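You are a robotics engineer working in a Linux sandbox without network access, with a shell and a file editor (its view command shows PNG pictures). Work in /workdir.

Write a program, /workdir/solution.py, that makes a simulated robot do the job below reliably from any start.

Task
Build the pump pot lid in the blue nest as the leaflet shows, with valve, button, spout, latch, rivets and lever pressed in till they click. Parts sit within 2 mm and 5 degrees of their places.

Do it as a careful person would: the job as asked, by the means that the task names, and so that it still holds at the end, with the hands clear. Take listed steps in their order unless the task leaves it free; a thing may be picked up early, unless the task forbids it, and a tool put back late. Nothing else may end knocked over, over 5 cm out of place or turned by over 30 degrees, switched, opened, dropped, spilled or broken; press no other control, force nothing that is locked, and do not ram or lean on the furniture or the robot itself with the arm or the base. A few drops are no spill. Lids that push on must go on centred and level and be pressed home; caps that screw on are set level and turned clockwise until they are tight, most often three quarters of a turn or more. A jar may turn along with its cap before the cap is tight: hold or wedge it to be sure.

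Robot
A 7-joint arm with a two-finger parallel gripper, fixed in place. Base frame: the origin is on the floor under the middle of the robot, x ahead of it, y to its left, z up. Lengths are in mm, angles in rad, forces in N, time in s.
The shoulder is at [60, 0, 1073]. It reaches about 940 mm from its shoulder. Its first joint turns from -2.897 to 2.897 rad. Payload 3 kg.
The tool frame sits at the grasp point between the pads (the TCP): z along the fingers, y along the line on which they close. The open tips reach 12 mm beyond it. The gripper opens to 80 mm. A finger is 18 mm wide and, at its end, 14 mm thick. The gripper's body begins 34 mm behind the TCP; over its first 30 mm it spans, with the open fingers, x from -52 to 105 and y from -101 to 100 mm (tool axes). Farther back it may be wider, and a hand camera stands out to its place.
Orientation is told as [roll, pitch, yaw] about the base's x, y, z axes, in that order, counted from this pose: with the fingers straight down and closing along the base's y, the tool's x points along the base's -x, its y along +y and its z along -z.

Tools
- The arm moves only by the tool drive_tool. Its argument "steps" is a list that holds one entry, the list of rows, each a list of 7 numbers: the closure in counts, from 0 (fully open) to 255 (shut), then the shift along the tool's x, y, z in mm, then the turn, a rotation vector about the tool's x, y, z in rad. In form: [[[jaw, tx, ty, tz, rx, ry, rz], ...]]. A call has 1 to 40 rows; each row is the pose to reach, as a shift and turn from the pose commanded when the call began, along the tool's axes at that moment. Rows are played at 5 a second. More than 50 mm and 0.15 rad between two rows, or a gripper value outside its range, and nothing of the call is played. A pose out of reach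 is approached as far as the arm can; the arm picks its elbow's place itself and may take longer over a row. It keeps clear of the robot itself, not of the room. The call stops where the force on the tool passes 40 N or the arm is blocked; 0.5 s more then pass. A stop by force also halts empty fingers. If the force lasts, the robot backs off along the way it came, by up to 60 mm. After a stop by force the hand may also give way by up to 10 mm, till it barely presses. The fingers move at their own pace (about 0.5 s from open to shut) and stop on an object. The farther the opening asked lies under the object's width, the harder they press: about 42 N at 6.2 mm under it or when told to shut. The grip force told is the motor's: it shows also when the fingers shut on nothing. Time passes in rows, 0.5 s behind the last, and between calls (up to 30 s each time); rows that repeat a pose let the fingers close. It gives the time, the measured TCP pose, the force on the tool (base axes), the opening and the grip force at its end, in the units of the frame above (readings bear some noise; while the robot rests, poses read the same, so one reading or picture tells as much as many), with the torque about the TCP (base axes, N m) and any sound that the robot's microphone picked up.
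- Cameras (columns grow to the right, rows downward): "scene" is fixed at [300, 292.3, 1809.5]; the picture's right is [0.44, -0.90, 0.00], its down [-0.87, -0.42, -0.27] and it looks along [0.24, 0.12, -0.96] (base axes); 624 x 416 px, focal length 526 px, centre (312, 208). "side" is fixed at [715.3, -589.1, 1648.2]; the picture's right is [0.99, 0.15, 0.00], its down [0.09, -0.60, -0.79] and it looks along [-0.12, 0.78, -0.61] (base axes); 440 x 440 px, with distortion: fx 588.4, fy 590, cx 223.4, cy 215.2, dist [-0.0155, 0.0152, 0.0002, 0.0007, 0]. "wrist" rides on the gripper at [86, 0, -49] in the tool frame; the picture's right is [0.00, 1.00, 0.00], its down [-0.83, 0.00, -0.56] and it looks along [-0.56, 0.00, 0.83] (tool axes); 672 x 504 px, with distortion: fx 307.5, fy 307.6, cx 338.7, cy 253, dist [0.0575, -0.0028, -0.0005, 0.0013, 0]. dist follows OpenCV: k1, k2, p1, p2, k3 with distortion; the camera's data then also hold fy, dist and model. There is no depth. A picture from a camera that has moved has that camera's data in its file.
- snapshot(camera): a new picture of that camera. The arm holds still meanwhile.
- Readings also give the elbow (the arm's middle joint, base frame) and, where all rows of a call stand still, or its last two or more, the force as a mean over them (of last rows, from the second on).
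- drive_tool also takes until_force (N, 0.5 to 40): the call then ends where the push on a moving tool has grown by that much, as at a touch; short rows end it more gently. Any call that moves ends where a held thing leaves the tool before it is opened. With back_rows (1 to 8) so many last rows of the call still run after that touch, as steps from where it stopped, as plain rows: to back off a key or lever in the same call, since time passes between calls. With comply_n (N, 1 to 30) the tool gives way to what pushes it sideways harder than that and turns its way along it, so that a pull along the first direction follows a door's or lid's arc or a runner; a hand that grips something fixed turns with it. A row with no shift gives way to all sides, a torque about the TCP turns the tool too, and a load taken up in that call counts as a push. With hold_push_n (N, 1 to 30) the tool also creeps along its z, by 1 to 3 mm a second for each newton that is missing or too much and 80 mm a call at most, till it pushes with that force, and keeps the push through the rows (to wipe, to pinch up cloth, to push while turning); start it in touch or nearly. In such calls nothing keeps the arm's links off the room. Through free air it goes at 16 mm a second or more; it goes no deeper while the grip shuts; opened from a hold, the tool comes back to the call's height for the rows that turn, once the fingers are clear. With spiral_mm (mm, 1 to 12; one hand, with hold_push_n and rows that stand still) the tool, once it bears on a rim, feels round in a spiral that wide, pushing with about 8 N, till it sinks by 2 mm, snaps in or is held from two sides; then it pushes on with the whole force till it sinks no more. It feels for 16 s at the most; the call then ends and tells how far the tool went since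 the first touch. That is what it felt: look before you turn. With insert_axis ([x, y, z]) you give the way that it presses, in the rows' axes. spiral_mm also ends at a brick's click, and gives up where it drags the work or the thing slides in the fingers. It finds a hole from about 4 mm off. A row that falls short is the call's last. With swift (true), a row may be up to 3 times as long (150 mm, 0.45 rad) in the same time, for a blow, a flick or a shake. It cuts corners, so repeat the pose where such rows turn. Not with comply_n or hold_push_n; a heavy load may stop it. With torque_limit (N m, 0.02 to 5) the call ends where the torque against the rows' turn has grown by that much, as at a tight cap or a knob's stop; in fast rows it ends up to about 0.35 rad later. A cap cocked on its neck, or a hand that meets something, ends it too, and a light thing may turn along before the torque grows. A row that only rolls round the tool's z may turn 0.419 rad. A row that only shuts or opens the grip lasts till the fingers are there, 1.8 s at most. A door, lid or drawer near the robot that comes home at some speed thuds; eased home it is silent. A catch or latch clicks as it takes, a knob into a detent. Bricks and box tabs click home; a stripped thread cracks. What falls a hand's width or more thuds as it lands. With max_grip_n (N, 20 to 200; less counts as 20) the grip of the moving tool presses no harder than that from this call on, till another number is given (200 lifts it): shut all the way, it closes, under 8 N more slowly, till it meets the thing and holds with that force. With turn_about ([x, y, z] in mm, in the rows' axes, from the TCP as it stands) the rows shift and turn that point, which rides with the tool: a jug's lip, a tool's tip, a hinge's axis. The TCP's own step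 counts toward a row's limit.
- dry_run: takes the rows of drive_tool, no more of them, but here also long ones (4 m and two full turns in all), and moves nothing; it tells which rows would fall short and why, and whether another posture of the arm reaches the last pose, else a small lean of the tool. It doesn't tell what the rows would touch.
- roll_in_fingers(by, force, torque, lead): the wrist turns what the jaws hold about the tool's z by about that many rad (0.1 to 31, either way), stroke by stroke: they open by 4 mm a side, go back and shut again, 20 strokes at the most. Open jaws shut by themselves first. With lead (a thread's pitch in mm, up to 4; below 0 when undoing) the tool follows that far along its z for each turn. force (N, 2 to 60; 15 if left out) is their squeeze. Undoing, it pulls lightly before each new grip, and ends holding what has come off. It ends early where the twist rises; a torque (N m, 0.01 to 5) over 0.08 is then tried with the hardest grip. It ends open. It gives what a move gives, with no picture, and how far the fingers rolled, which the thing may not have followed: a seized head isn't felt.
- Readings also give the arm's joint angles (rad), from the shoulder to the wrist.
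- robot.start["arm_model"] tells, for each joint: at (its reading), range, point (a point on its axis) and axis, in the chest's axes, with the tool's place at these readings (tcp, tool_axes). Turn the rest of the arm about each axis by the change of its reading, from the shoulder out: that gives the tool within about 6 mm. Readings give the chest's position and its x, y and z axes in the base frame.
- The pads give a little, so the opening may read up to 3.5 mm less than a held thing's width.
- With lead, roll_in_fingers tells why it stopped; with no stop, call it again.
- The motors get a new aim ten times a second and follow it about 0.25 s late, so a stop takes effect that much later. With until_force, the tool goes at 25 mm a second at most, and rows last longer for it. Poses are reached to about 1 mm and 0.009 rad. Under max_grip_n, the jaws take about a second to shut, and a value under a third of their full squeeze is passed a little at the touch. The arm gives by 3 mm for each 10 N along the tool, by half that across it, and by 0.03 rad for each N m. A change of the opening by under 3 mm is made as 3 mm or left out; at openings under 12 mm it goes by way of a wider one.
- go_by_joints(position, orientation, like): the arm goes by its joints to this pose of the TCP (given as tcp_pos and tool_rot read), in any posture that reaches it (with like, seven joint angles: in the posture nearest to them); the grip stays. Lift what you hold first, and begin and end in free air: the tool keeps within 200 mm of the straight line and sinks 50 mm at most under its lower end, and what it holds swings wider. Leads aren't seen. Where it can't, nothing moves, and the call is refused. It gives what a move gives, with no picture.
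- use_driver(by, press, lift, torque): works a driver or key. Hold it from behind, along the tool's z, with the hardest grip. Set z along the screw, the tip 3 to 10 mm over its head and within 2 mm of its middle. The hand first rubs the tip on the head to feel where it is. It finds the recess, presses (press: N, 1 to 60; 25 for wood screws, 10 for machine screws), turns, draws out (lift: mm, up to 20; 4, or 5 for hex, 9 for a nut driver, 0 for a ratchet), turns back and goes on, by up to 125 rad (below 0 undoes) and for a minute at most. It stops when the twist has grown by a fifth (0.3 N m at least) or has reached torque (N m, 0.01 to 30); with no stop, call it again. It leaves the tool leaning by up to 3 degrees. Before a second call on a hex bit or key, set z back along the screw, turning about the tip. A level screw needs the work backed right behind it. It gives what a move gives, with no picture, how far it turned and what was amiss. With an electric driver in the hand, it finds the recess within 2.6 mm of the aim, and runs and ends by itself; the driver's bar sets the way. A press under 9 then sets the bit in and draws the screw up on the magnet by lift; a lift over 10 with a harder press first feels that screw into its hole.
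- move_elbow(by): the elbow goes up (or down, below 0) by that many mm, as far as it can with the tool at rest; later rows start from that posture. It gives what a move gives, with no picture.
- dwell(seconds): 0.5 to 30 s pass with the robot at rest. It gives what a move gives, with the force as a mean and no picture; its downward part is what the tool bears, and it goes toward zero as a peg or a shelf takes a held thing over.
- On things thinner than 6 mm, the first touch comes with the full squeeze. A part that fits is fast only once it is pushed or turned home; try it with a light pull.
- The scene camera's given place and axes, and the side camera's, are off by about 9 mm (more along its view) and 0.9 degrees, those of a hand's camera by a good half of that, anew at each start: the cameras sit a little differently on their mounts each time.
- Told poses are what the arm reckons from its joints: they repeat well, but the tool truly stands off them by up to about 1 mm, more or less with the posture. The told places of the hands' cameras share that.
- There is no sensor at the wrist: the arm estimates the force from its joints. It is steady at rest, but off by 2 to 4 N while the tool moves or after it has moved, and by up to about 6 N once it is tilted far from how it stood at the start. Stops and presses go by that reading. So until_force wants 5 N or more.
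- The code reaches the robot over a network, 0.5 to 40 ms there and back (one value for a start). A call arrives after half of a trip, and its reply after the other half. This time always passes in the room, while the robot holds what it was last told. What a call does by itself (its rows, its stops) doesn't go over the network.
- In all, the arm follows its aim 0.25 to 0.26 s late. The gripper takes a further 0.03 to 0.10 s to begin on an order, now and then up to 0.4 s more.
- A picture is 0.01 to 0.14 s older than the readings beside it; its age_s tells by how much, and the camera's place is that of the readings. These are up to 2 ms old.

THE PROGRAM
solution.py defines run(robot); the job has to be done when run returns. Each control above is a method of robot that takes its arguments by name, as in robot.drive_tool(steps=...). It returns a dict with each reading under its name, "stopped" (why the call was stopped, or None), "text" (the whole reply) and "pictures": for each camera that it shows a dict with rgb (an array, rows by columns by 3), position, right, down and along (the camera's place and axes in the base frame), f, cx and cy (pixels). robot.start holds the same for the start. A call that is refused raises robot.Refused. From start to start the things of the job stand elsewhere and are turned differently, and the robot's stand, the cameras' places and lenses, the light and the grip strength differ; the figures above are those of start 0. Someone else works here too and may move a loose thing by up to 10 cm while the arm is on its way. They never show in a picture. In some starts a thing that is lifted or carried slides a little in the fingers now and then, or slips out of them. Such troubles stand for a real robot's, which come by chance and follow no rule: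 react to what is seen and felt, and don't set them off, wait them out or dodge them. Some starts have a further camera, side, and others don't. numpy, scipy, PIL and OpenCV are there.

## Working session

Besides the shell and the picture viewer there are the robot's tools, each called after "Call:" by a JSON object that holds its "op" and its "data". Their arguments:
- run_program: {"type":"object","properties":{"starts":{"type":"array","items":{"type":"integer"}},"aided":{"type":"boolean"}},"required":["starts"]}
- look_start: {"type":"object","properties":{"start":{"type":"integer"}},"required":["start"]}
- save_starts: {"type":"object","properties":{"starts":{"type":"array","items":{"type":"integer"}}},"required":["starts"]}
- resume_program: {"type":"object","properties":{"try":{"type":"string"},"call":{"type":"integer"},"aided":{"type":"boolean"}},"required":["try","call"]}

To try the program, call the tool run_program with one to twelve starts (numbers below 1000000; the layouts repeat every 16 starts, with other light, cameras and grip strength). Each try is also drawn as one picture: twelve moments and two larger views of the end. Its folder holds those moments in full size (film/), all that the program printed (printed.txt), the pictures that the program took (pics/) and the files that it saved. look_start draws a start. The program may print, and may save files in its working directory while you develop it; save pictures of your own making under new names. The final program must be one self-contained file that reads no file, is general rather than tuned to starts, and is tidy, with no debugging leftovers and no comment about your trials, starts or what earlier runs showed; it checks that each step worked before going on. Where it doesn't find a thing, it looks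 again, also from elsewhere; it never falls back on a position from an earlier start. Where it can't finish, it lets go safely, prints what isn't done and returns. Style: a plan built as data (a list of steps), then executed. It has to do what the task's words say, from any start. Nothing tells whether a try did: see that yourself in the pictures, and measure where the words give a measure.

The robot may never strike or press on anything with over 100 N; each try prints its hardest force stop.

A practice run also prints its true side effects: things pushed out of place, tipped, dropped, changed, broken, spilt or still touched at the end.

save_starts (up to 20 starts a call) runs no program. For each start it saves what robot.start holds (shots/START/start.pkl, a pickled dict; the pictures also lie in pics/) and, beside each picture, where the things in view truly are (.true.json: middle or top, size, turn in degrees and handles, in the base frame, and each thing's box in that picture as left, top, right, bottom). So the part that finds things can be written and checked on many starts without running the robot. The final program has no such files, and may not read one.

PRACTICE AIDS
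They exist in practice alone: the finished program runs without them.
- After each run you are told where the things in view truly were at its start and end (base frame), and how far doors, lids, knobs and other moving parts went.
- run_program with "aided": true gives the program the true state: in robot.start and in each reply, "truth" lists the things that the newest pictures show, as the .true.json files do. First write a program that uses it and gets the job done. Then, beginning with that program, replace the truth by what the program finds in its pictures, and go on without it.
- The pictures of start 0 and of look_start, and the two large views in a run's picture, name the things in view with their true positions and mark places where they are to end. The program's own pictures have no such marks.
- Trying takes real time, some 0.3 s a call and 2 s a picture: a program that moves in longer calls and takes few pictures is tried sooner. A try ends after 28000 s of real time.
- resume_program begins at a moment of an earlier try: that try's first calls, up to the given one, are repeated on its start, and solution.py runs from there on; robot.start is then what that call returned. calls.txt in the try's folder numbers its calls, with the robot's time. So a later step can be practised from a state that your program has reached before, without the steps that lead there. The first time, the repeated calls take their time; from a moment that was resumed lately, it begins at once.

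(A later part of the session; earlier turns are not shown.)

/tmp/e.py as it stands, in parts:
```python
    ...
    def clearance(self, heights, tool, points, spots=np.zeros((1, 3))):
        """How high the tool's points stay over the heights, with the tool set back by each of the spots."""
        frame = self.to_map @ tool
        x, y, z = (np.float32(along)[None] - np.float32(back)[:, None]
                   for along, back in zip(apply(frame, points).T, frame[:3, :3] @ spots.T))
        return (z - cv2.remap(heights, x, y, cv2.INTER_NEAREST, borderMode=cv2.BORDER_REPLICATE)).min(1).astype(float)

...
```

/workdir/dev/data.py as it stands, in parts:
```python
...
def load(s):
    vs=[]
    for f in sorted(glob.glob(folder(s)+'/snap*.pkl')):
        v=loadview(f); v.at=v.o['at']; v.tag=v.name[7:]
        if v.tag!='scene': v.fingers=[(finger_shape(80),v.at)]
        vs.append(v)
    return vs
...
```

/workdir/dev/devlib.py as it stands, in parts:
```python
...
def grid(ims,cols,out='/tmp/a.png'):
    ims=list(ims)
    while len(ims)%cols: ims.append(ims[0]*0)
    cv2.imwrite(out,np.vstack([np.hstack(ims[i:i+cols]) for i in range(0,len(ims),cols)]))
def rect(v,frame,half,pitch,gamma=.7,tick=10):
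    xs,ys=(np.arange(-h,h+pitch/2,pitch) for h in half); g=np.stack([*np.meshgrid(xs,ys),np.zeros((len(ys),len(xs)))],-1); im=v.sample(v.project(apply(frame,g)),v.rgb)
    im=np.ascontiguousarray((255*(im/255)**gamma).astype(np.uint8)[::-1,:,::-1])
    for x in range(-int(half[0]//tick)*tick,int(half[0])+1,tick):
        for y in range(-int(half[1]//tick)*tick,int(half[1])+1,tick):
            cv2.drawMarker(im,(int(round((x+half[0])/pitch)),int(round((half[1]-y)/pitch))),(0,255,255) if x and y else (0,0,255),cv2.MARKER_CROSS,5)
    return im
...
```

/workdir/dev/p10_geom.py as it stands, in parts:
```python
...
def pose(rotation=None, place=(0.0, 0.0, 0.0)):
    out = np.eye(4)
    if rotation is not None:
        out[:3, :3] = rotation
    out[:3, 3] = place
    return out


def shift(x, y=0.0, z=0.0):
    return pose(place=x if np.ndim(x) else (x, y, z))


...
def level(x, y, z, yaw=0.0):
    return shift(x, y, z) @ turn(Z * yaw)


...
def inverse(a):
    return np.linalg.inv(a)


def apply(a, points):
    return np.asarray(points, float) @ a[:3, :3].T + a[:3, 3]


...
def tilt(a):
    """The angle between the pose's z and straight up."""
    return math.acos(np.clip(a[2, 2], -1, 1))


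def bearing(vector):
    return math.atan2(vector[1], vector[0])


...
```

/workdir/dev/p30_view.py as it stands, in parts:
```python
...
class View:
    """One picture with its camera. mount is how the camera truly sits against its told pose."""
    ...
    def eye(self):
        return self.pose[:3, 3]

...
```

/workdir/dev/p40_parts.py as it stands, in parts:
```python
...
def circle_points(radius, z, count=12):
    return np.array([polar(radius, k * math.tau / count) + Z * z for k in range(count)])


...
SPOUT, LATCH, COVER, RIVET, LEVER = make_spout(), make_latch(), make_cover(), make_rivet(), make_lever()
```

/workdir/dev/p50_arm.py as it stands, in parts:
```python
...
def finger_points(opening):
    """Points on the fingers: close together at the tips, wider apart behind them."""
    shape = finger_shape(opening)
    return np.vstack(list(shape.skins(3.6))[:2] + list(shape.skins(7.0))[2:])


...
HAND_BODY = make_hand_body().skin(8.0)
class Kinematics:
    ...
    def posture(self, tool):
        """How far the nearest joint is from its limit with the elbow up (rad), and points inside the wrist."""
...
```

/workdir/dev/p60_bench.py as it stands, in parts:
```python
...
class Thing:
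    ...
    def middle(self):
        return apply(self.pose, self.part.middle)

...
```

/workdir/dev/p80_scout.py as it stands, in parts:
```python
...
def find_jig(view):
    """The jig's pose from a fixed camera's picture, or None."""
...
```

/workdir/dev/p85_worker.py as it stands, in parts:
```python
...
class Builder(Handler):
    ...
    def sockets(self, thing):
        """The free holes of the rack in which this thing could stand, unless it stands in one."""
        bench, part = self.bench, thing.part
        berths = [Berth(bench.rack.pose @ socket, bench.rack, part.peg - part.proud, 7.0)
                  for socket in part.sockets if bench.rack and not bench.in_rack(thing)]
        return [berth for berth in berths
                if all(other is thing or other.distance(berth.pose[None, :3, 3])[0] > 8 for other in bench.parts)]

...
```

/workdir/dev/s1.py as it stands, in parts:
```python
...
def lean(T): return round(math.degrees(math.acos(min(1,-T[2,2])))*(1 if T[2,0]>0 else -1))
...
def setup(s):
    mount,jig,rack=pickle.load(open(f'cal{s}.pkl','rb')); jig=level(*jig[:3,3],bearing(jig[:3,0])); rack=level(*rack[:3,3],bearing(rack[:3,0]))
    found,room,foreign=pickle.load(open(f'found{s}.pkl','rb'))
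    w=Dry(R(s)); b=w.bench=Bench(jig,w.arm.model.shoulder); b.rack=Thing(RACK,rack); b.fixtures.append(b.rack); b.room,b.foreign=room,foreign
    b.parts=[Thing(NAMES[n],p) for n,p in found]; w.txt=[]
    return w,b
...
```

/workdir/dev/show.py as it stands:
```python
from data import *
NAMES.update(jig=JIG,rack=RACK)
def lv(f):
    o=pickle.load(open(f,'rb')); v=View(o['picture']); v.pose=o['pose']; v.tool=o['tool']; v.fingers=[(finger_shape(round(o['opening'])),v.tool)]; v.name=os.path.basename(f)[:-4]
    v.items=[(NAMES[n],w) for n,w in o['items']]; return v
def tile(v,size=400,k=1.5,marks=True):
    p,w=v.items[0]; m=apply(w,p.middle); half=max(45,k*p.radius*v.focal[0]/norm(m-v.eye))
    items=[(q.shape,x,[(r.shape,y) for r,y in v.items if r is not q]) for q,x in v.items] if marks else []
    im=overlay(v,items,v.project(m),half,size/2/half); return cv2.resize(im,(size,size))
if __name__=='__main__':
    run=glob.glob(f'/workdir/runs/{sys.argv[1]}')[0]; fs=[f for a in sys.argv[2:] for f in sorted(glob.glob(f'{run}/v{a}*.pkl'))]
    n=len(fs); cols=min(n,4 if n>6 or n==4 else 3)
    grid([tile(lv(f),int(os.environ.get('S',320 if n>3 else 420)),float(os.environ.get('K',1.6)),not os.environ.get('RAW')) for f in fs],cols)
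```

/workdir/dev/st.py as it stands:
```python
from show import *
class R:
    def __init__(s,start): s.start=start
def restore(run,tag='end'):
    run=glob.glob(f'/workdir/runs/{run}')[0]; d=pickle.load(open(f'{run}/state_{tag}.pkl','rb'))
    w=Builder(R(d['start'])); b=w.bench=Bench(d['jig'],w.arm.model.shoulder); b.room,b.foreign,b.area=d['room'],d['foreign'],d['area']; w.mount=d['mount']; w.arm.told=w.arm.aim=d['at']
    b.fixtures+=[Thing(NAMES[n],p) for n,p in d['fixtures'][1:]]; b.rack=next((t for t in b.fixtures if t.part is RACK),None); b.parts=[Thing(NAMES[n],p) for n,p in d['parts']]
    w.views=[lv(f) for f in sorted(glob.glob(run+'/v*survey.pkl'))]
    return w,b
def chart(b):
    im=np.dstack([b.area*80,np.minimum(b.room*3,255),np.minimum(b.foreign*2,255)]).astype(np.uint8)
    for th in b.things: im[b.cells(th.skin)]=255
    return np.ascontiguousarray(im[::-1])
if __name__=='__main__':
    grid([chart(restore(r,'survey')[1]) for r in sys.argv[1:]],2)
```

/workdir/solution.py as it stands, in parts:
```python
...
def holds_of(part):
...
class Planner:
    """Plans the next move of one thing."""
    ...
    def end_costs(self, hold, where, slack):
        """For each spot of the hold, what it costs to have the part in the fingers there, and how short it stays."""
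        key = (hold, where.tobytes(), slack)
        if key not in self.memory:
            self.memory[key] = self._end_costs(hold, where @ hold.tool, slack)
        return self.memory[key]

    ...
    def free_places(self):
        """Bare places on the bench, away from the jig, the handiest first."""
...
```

```bash
cd /workdir/dev; export OMP_NUM_THREADS=1; cat > w1.py <<'E'
from s1 import *
def why(pl,hold,where,slack):
    terrain=pl.terrain; tool=where@hold.tool
    fingers = np.vstack([finger_points(hold.opening), finger_points(hold.width)])
    tips = terrain.clearance(terrain.tight, tool, fingers, hold.spots)
    hand = terrain.clearance(terrain.wide, tool, HAND_BODY, hold.spots)
    k=np.argmin(hold.costs+20*(np.minimum(tips,hand-4)+slack<0))
    margin,wrist=pl.arm.model.posture(tool)
    wr=terrain.clearance(terrain.wide, np.eye(4), (wrist[:, None] + circle_points(45, -58)).reshape(-1, 3))[0]
    c=pl.end_costs(hold,where,slack)[0]+hold.costs
    return f'lean {lean(tool)} w{hold.width} cost {c.min():.1f} hc {hold.costs[k]:.1f} tips {tips[k]:.1f} hand {hand[k]:.0f} margin {margin:.2f} wrist {wr:.0f}'
def table(w,b,thing,where,slack,sel=lambda h:True):
    pl=Planner(b,w.arm,thing)
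    for h in holds_of(thing.part):
        T=where@h.tool
        if T[2,2]<-.42 and abs(T[2,1])<.1 and sel(h): print(why(pl,h,where,slack))
if __name__=='__main__':
    w,b=setup(4); print(b.rack.pose.round(2), b.jig.pose.round(2))
    for t in b.parts: print(t.part.name,t.middle.round(0),apply(inverse(b.jig.pose),t.middle).round(0),round(math.degrees(tilt(t.pose))))
    t=next(t for t in b.parts if t.part is SPOUT)
    table(w,b,t,b.rack.pose@SPOUT.sockets[0],7,lambda h:h.width<25 and h.width>20)
E
python3 w1.py | awk 'NR<22 || /lean -?(3|4|5|6)[0-9]/'; ls /workdir/shots/4/pics
```

```text
[[  0.71   0.71   0.   570.18]
 [ -0.71   0.71   0.   213.75]
 [  0.     0.     1.   749.81]
 [  0.     0.     0.     1.  ]] [[  0.71   0.71   0.   469.71]
 [ -0.71   0.71   0.   455.58]
 [  0.     0.     1.   750.  ]
 [  0.     0.     0.     1.  ]]
cover [686. 382. 764.] [205. 101.  14.] 0
housing [411. 656. 779.] [-183.  100.   29.] 0
bellows [297. 500. 770.] [-154.  -91.   20.] 0
button [271. 591. 765.] [-237.  -45.   15.] 1
latch [618. 256. 757.] [247. -36.   7.] 90
lever [558. 249. 783.] [209. -84.  33.] 0
valve [528. 281. 782.] [165. -82.  32.] 0
spring [180. 549. 766.] [-271. -138.   16.] 1
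spout [352. 337. 761.] [   1. -167.   11.] 90
rivet [595. 538. 757.] [ 30. 147.   7.] 90
rivet [672. 189. 756.] [331. -46.   6.] 90
rivet [404. 456. 764.] [-47. -46.  14.] 90
lean 0 w22 cost 0.4 hc 0.1 tips -3.0 hand 30 margin 0.95 wrist 145
lean 0 w22 cost inf hc 0.1 tips -3.0 hand 30 margin 0.00 wrist 145
lean -30 w22 cost 0.6 hc 0.1 tips -6.3 hand 28 margin 0.79 wrist 145
lean 30 w22 cost inf hc 0.1 tips -6.3 hand 28 margin -1.56 wrist 145
lean -35 w22 cost 0.6 hc 0.1 tips -5.7 hand 20 margin 0.85 wrist 150
lean 35 w22 cost inf hc 0.1 tips -5.7 hand 25 margin -1.80 wrist 150
lean -40 w22 cost 0.6 hc 0.2 tips -6.7 hand 10 margin 0.79 wrist 152
lean 40 w22 cost inf hc 0.2 tips -6.7 hand 21 margin -1.98 wrist 152
lean -45 w22 cost 0.8 hc 0.1 tips -6.7 hand 1 margin 0.68 wrist 152
lean 45 w22 cost inf hc 0.1 tips -6.7 hand 17 margin -2.11 wrist 152
lean -50 w22 cost 1.5 hc 0.5 tips -1.3 hand -3 margin 0.59 wrist 149
lean 50 w22 cost inf hc 0.2 tips -6.7 hand 14 margin -2.22 wrist 149
lean -55 w22 cost 8.1 hc 7.1 tips 7.1 hand -3 margin 0.54 wrist 144
lean 55 w22 cost inf hc 0.2 tips -6.5 hand 10 margin -2.29 wrist 144
lean -60 w22 cost inf hc 0.1 tips -6.3 hand -24 margin 0.50 wrist 136
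lean 60 w22 cost inf hc 0.1 tips -6.3 hand 6 margin -2.35 wrist 136
lean -65 w22 cost inf hc 0.1 tips -6.0 hand -32 margin 0.48 wrist 127
lean 65 w22 cost inf hc 0.1 tips -6.0 hand 2 margin -2.40 wrist 127
lean 65 w22 cost 2.5 hc 0.2 tips -4.7 hand -3 margin 0.12 wrist 86
lean -65 w22 cost inf hc 0.1 tips -6.0 hand -32 margin 0.12 wrist 86
lean 60 w22 cost 1.1 hc 0.1 tips -6.3 hand -2 margin 0.37 wrist 104
lean -60 w22 cost inf hc 0.1 tips -6.3 hand -24 margin 0.17 wrist 104
lean 55 w22 cost 0.7 hc 0.2 tips -6.5 hand 2 margin 0.54 wrist 118
lean -55 w22 cost 9.1 hc 7.1 tips 7.1 hand -3 margin 0.19 wrist 118
lean 50 w22 cost 0.8 hc 0.2 tips -6.7 hand 5 margin 0.68 wrist 149
lean -50 w22 cost 2.4 hc 0.5 tips -1.3 hand -3 margin 0.20 wrist 149
lean 45 w22 cost 0.6 hc 0.1 tips -6.7 hand 5 margin 0.77 wrist 157
lean -45 w22 cost 1.7 hc 0.1 tips -6.7 hand 1 margin 0.21 wrist 157
lean 40 w22 cost 0.6 hc 0.2 tips -6.7 hand 8 margin 0.84 wrist 134
lean -40 w22 cost 1.5 hc 0.2 tips -6.7 hand 8 margin 0.21 wrist 134
lean 35 w22 cost 0.6 hc 0.1 tips -5.7 hand 11 margin 0.90 wrist 139
lean -35 w22 cost 1.5 hc 0.1 tips -5.7 hand 11 margin 0.21 wrist 139
lean 30 w22 cost 0.6 hc 0.1 tips -6.3 hand 14 margin 0.95 wrist 148
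lean -30 w22 cost 1.5 hc 0.1 tips -6.3 hand 14 margin 0.20 wrist 148
000_scene.json
000_scene.png
000_scene.true.json
000_side.json
000_side.png
000_side.true.json
000_wrist.json
000_wrist.png
000_wrist.true.json
```

```bash
cd /workdir/dev; export OMP_NUM_THREADS=1; cat > /tmp/w.py <<'E'
from w1 import *
w,b=setup(4)
t=next(t for t in b.parts if t.part is SPOUT)
table(w,b,t,b.rack.pose@SPOUT.sockets[0],7,lambda h:h.width>25)
print('bench')
pl=Planner(b,w.arm,t); p=pl.free_places(); print(p)
table(w,b,t,level(*p[0],bearing(p[0])+0)@SPOUT.rests[0],0,lambda h:h.width>25)
E
PYTHONPATH=. python3 /tmp/w.py | awk '!/lean/ || /lean -?(2|3|4|5|6)[0-9]/'
```

```text
Traceback (most recent call last):
  File "/tmp/w.py", line 1, in <module>
    from w1 import *
  File "/workdir/dev/w1.py", line 1, in <module>
    from s1 import *
  File "/workdir/dev/s1.py", line 2, in <module>
    from data import *
  File "/workdir/dev/data.py", line 1, in <module>
    from devlib import *
  File "/workdir/dev/devlib.py", line 3, in <module>
    exec(compile(open(_f).read(),_f,'exec'))
    ~~~~^^^^^^^^^^^^^^^^^^^^^^^^^^^^^^^^^^^^
  File "/workdir/dev/p10_geom.py", line 8, in <module>
    import cv2
ModuleNotFoundError: No module named 'cv2'
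```

View /workdir/shots/4/pics/000_scene.png

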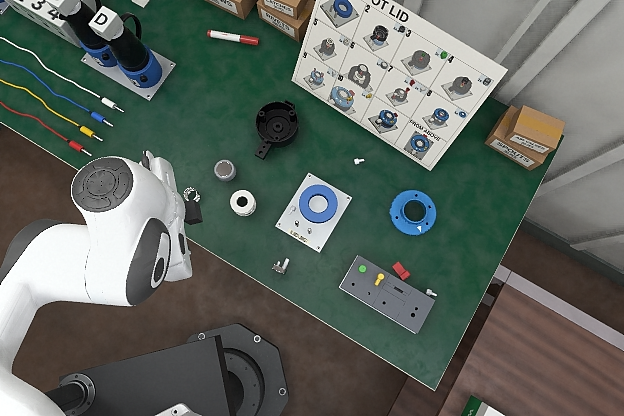

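```bash
cd /workdir/dev; export OMP_NUM_THREADS=1; cp /tmp/w.py w2.py; python3 w2.py | awk '!/lean/ || /lean -?(2|3|4|5|6)[0-9]/'
```

```text
lean -20 w33 cost 0.5 hc 0.1 tips -5.5 hand 34 margin 1.09 wrist 179
lean 20 w33 cost 0.4 hc 0.1 tips -5.5 hand 34 margin 1.09 wrist 179
lean -25 w33 cost 0.5 hc 0.1 tips -6.0 hand 28 margin 1.06 wrist 176
lean 25 w33 cost 0.5 hc 0.1 tips -6.0 hand 34 margin 1.06 wrist 176
lean -30 w33 cost 0.5 hc 0.1 tips -6.3 hand 17 margin 1.03 wrist 172
lean 30 w33 cost 0.5 hc 0.1 tips -6.3 hand 32 margin 1.03 wrist 172
lean -35 w33 cost 0.6 hc 0.1 tips -6.5 hand 4 margin 1.00 wrist 167
lean 35 w33 cost 0.5 hc 0.1 tips -6.5 hand 29 margin 1.00 wrist 167
lean -40 w33 cost 2.0 hc 0.3 tips -3.8 hand -2 margin 0.96 wrist 159
lean 40 w33 cost 0.5 hc 0.1 tips -6.7 hand 30 margin 0.96 wrist 159
lean -45 w33 cost inf hc 5.9 tips -4.6 hand -3 margin 0.91 wrist 151
lean 45 w33 cost 0.5 hc 0.1 tips -6.7 hand 28 margin 0.91 wrist 151
lean -50 w33 cost inf hc 0.1 tips -6.7 hand -33 margin 0.86 wrist 140
lean 50 w33 cost 0.5 hc 0.1 tips -6.7 hand 13 margin 0.86 wrist 140
lean -55 w33 cost inf hc 0.1 tips -6.5 hand -43 margin 0.81 wrist 127
lean 55 w33 cost 0.8 hc 0.1 tips -6.5 hand -1 margin 0.81 wrist 127
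lean -60 w33 cost inf hc 0.1 tips -6.3 hand -57 margin 0.76 wrist 93
lean 60 w33 cost 7.5 hc 0.9 tips -2.3 hand -3 margin 0.76 wrist 93
lean -65 w33 cost inf hc 0.1 tips -6.0 hand -71 margin 0.70 wrist 82
lean 65 w33 cost inf hc 0.1 tips -6.0 hand -29 margin 0.70 wrist 82
lean 65 w33 cost inf hc 0.1 tips -6.0 hand -21 margin 0.97 wrist 109
lean -65 w33 cost inf hc 0.1 tips -6.0 hand -76 margin -0.63 wrist 109
lean 60 w33 cost 8.0 hc 0.1 tips -6.3 hand -16 margin 0.96 wrist 119
lean -60 w33 cost inf hc 0.1 tips -6.3 hand -66 margin -0.58 wrist 119
lean 55 w33 cost 1.6 hc 0.7 tips 0.7 hand -2 margin 0.95 wrist 127
lean -55 w33 cost inf hc 0.1 tips -6.5 hand -61 margin -0.53 wrist 127
lean 50 w33 cost 1.0 hc 0.1 tips -6.0 hand -3 margin 0.95 wrist 135
lean -50 w33 cost inf hc 0.1 tips -6.7 hand -52 margin -0.47 wrist 135
lean 45 w33 cost 0.6 hc 0.1 tips -6.7 hand 2 margin 0.94 wrist 140
lean -45 w33 cost inf hc 0.1 tips -6.7 hand -43 margin -0.40 wrist 140
lean 40 w33 cost 0.6 hc 0.1 tips -6.7 hand 9 margin 0.94 wrist 145
lean -40 w33 cost inf hc 0.1 tips -6.7 hand -34 margin -0.31 wrist 145
lean 35 w33 cost 0.6 hc 0.1 tips -6.5 hand 15 margin 0.94 wrist 148
lean -35 w33 cost inf hc 0.1 tips -6.5 hand -25 margin -0.21 wrist 148
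lean 30 w33 cost 0.5 hc 0.1 tips -6.3 hand 21 margin 0.93 wrist 151
lean -30 w33 cost inf hc 6.9 tips 6.9 hand -3 margin -0.08 wrist 151
lean 25 w33 cost 0.5 hc 0.1 tips -6.0 hand 27 margin 0.92 wrist 153
lean -25 w33 cost inf hc 0.2 tips -2.3 hand -3 margin 0.06 wrist 153
lean 20 w33 cost 0.5 hc 0.1 tips -5.5 hand 32 margin 0.92 wrist 156
lean -20 w33 cost 1.2 hc 0.1 tips -5.5 hand 3 margin 0.24 wrist 156
bench
[array([105.36707632, 660.30484161, 750.00231979]), array([168.97753448, 692.18288441, 750.00231979]), array([229.04598788, 731.12875589, 750.00231979]), array([105.43179962, 589.59419312, 750.00231979])]
lean 65 w33 cost inf hc 0.1 tips -1.4 hand -17 margin -0.43 wrist -40
lean -65 w33 cost inf hc 0.1 tips -1.4 hand -57 margin -0.43 wrist -40
lean 60 w33 cost inf hc 0.1 tips -1.7 hand -11 margin -0.33 wrist -21
lean -60 w33 cost inf hc 0.1 tips -1.7 hand -50 margin -0.33 wrist -21
lean 55 w33 cost inf hc 5.2 tips 7.2 hand 4 margin -0.22 wrist -3
lean -55 w33 cost inf hc 0.1 tips -1.9 hand -42 margin -0.22 wrist -3
lean 50 w33 cost inf hc 0.2 tips 1.0 hand 4 margin -0.11 wrist 16
lean -50 w33 cost inf hc 0.1 tips -2.1 hand -33 margin -0.11 wrist 16
lean 45 w33 cost inf hc 0.1 tips 0.3 hand 10 margin 0.01 wrist 34
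lean -45 w33 cost inf hc 0.1 tips -2.1 hand -25 margin 0.01 wrist 34
lean 40 w33 cost 1.6 hc 0.1 tips 0.4 hand 16 margin 0.14 wrist 51
lean -40 w33 cost inf hc 0.1 tips -2.1 hand -16 margin 0.14 wrist 51
lean 35 w33 cost inf hc 0.1 tips 0.6 hand 22 margin 0.27 wrist 66
lean -35 w33 cost inf hc 5.9 tips 8.9 hand 4 margin 0.27 wrist 66
lean 30 w33 cost 1.9 hc 0.1 tips 0.0 hand 27 margin 0.10 wrist 76
lean -30 w33 cost 0.7 hc 0.1 tips 0.0 hand 5 margin 0.41 wrist 76
lean 25 w33 cost 0.3 hc 0.1 tips 0.2 hand 33 margin 0.58 wrist 92
lean -25 w33 cost 0.2 hc 0.1 tips 0.2 hand 14 margin 0.58 wrist 92
lean 20 w33 cost 0.3 hc 0.1 tips 0.0 hand 38 margin 0.68 wrist 111
lean -20 w33 cost 0.2 hc 0.1 tips 0.0 hand 23 margin 0.68 wrist 111
lean -20 w33 cost 0.3 hc 0.1 tips 0.0 hand 23 margin 0.57 wrist 176
lean 20 w33 cost 0.2 hc 0.1 tips 0.0 hand 38 margin 0.69 wrist 176
lean -25 w33 cost 0.3 hc 0.1 tips 0.2 hand 14 margin 0.52 wrist 175
lean 25 w33 cost 0.2 hc 0.1 tips 0.2 hand 33 margin 0.52 wrist 175
lean -30 w33 cost 1.1 hc 0.1 tips 0.0 hand 5 margin 0.29 wrist 173
lean 30 w33 cost 0.7 hc 0.1 tips 0.0 hand 27 margin 0.29 wrist 173
lean -35 w33 cost inf hc 5.9 tips 8.9 hand 4 margin -1.00 wrist -47
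lean 35 w33 cost inf hc 0.1 tips 0.6 hand 22 margin -1.00 wrist -47
lean -40 w33 cost inf hc 0.1 tips -2.1 hand -16 margin -1.00 wrist -47
lean 40 w33 cost inf hc 0.1 tips 0.4 hand 16 margin -1.00 wrist -47
lean -45 w33 cost inf hc 0.1 tips -2.1 hand -25 margin -1.00 wrist -47
lean 45 w33 cost inf hc 0.1 tips 0.3 hand 10 margin -1.00 wrist -47
lean -50 w33 cost inf hc 0.1 tips -2.1 hand -35 margin -1.00 wrist -47
lean 50 w33 cost inf hc 0.2 tips 1.0 hand 4 margin -1.00 wrist -47
lean -55 w33 cost inf hc 0.1 tips -1.9 hand -44 margin -1.00 wrist -47
lean 55 w33 cost inf hc 0.1 tips -1.9 hand -15 margin -1.00 wrist -47
lean -60 w33 cost inf hc 0.1 tips -1.7 hand -58 margin -1.00 wrist -47
lean 60 w33 cost inf hc 0.1 tips -1.7 hand -36 margin -1.00 wrist -47
lean -65 w33 cost inf hc 0.1 tips -1.4 hand -74 margin -1.00 wrist -47
lean 65 w33 cost inf hc 0.1 tips -1.4 hand -56 margin -1.00 wrist -47
```

```bash
cd /workdir/dev; export OMP_NUM_THREADS=1; cat > w2.py <<'E'
from w1 import *
import st
ims=[]
for s in range(16):
    w,b=setup(s); b.area=b.room>0; ims.append(st.chart(b))
grid(ims,4)
w,b=setup(4)
t=next(t for t in b.parts if t.part is SPOUT); pl=Planner(b,w.arm,t)
for h in holds_of(SPOUT):
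    T=b.rack.pose@SPOUT.sockets[0]@h.tool
    if h.width>25 and lean(T) in(60,-40) and abs(T[2,1])<.1:
        c=[pl.terrain.clearance(pl.terrain.wide,T,p[None])[0] for p in HAND_BODY]; k=np.argmin(c); print(lean(T),c[k],HAND_BODY[k],apply(inverse(b.rack.pose)@T,HAND_BODY[k]))
E
python3 w2.py
```

```text
-40 -9.14364242553711 [105. -22. -90.] [209.2855514   17.5         37.65130086]
60 -17.939308166503906 [ -57.97100705   21.985503   -165.        ] [242.87969515  17.485503    68.49563521]
60 -17.033321380615234 [-52. -24. -44.] [ 6.89488223 19.5        13.166679  ]
-40 -36.65894317626953 [ 97.  22. -44.] [-31.58896581  17.5          7.55555736]
```

View /tmp/a.png

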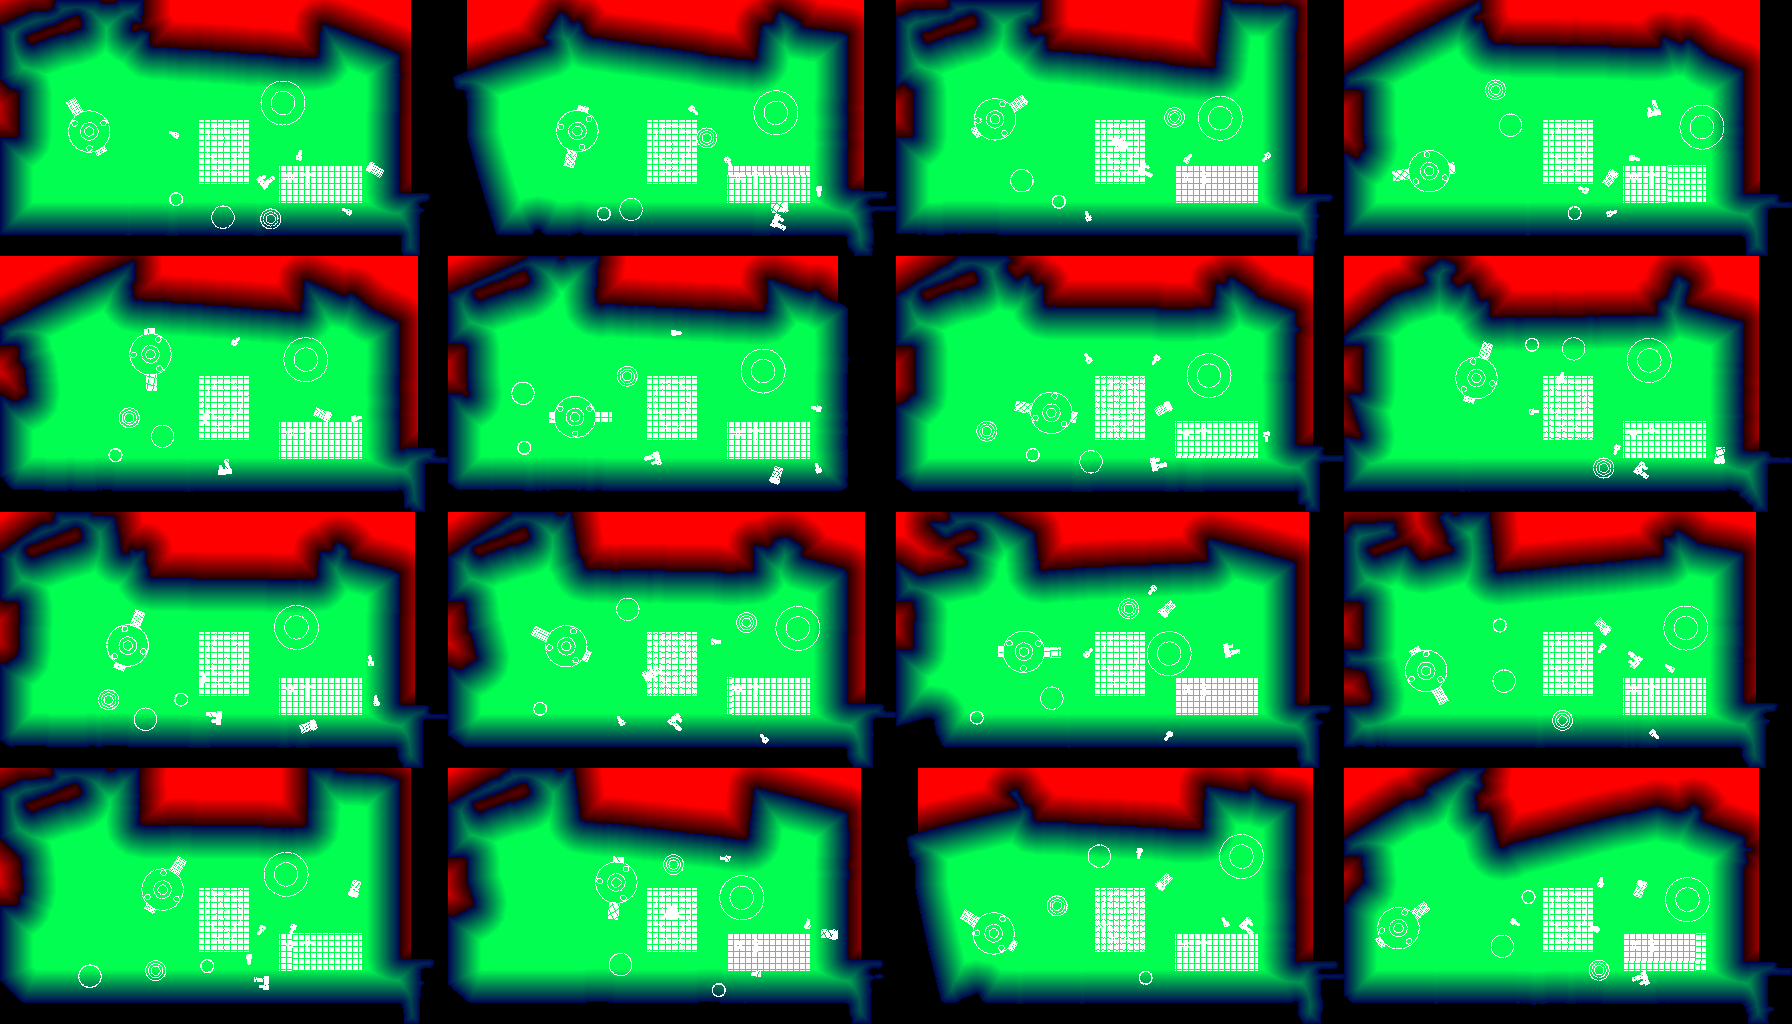

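```bash
cd /workdir/dev; python3 - <<'E'
import cv2,glob,numpy as np
ims=[]
for s in (0,1,3,5,9,14):
    for f in sorted(glob.glob(f'/workdir/shots/{s}/pics/000_scene.png')): ims.append(cv2.imread(f))
cv2.imwrite('/tmp/a.png',np.vstack([np.hstack(ims[:3]),np.hstack(ims[3:6])]))
E
ls /workdir/runs/011_start5/ | head -20; grep -n "leant" -r /workdir/runs/011_start5/*.txt | cut -c1-300
```

```text
calls.txt
film
film.png
log.txt
pics
printed.txt
say.txt
solution.py
state_end.pkl
state_survey.pkl
v000survey.pkl
v001survey.pkl
v002survey.pkl
v003survey.pkl
v004survey.pkl
v005survey.pkl
v006survey.pkl
v007survey.pkl
v008survey.pkl
v009inspect.pkl
/workdir/runs/011_start5/log.txt:408:735.0 [527.4 291.3 795.5] [3.0, 2.6, 1.2] 11.6 ['the forearm leant on something, up to 7 N']
/workdir/runs/011_start5/log.txt:409:735.9 [527.4 291.2 795.4] [2.8, 2.3, 1.5] 19.6 ['the forearm leant on something, up to 7 N']
/workdir/runs/011_start5/say.txt:136: down [.07 -0.3 6.8] [3.0 2.6 1.2] ['the forearm leant on something, up to 7 N']
```

View /tmp/a.png

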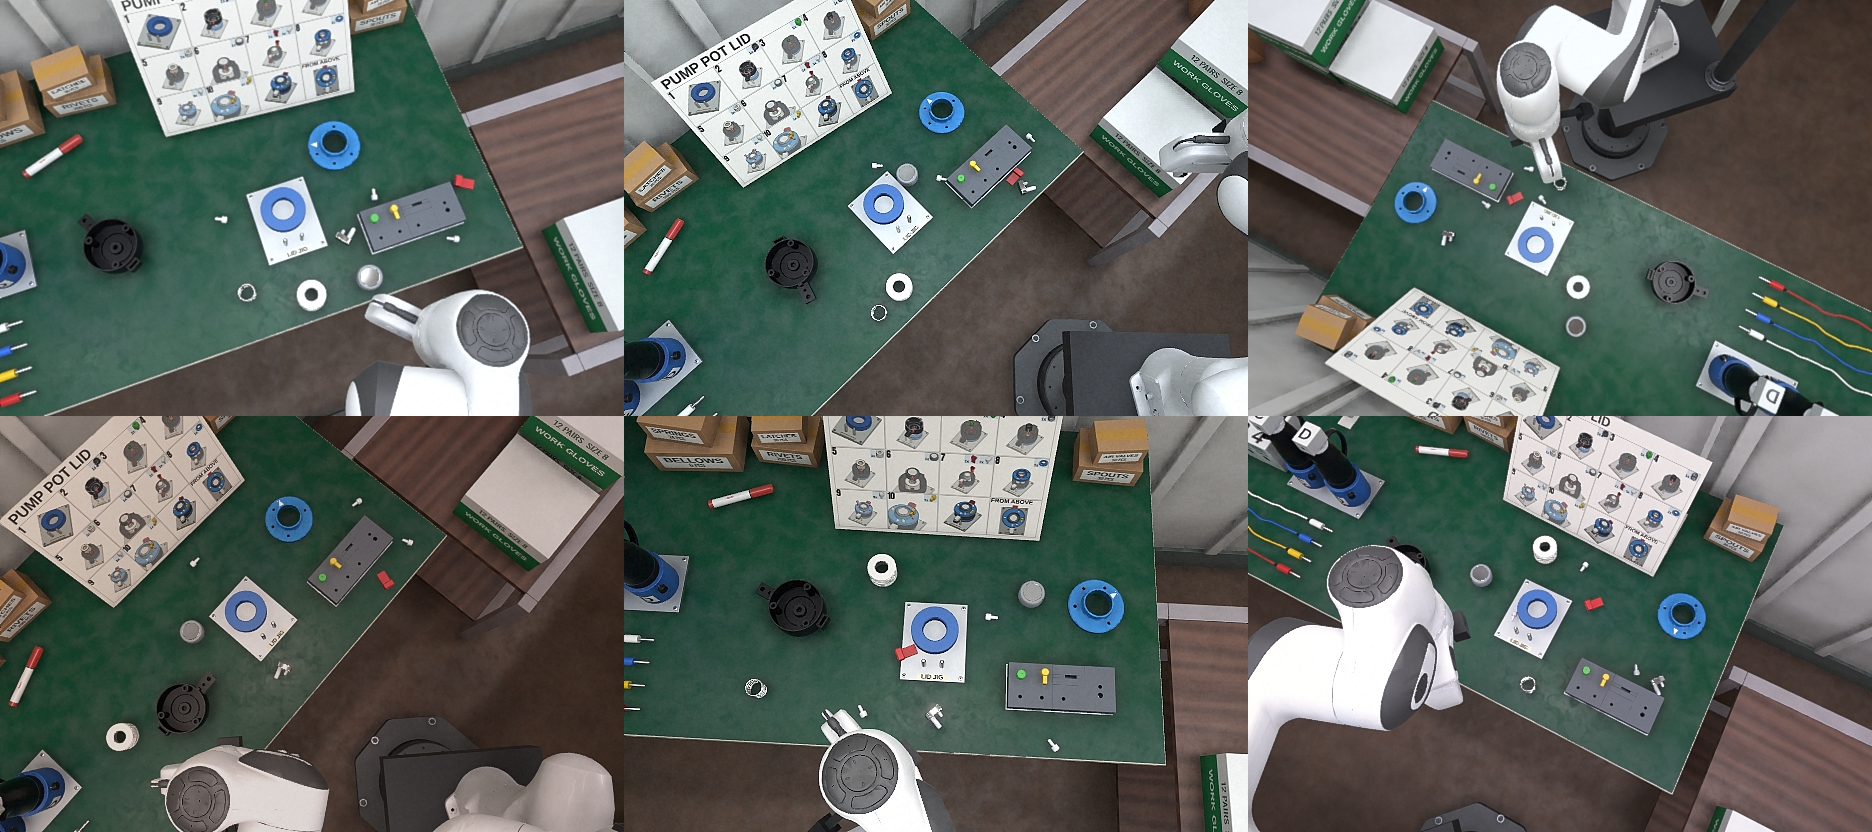

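```bash
cd /workdir/dev; cat > w2.py <<'E'
from w1 import *
ims=[]
def sv(s):
    st=pickle.load(open(f'/workdir/shots/{s}/start.pkl','rb')); v=View(st['pictures']['scene']); return v,find_jig(v)
for s in (5,1,3,0):
    v,j=sv(s); 
    # plan at bench level and +60
    row=[]
    for z in (-60,0,60):
        row.append(rect(v,j@shift(560,-150,z),(240,220),1.0,tick=100))
    ims+=row
grid(ims,3)
E
python3 w2.py
```

```text
(no output)
```

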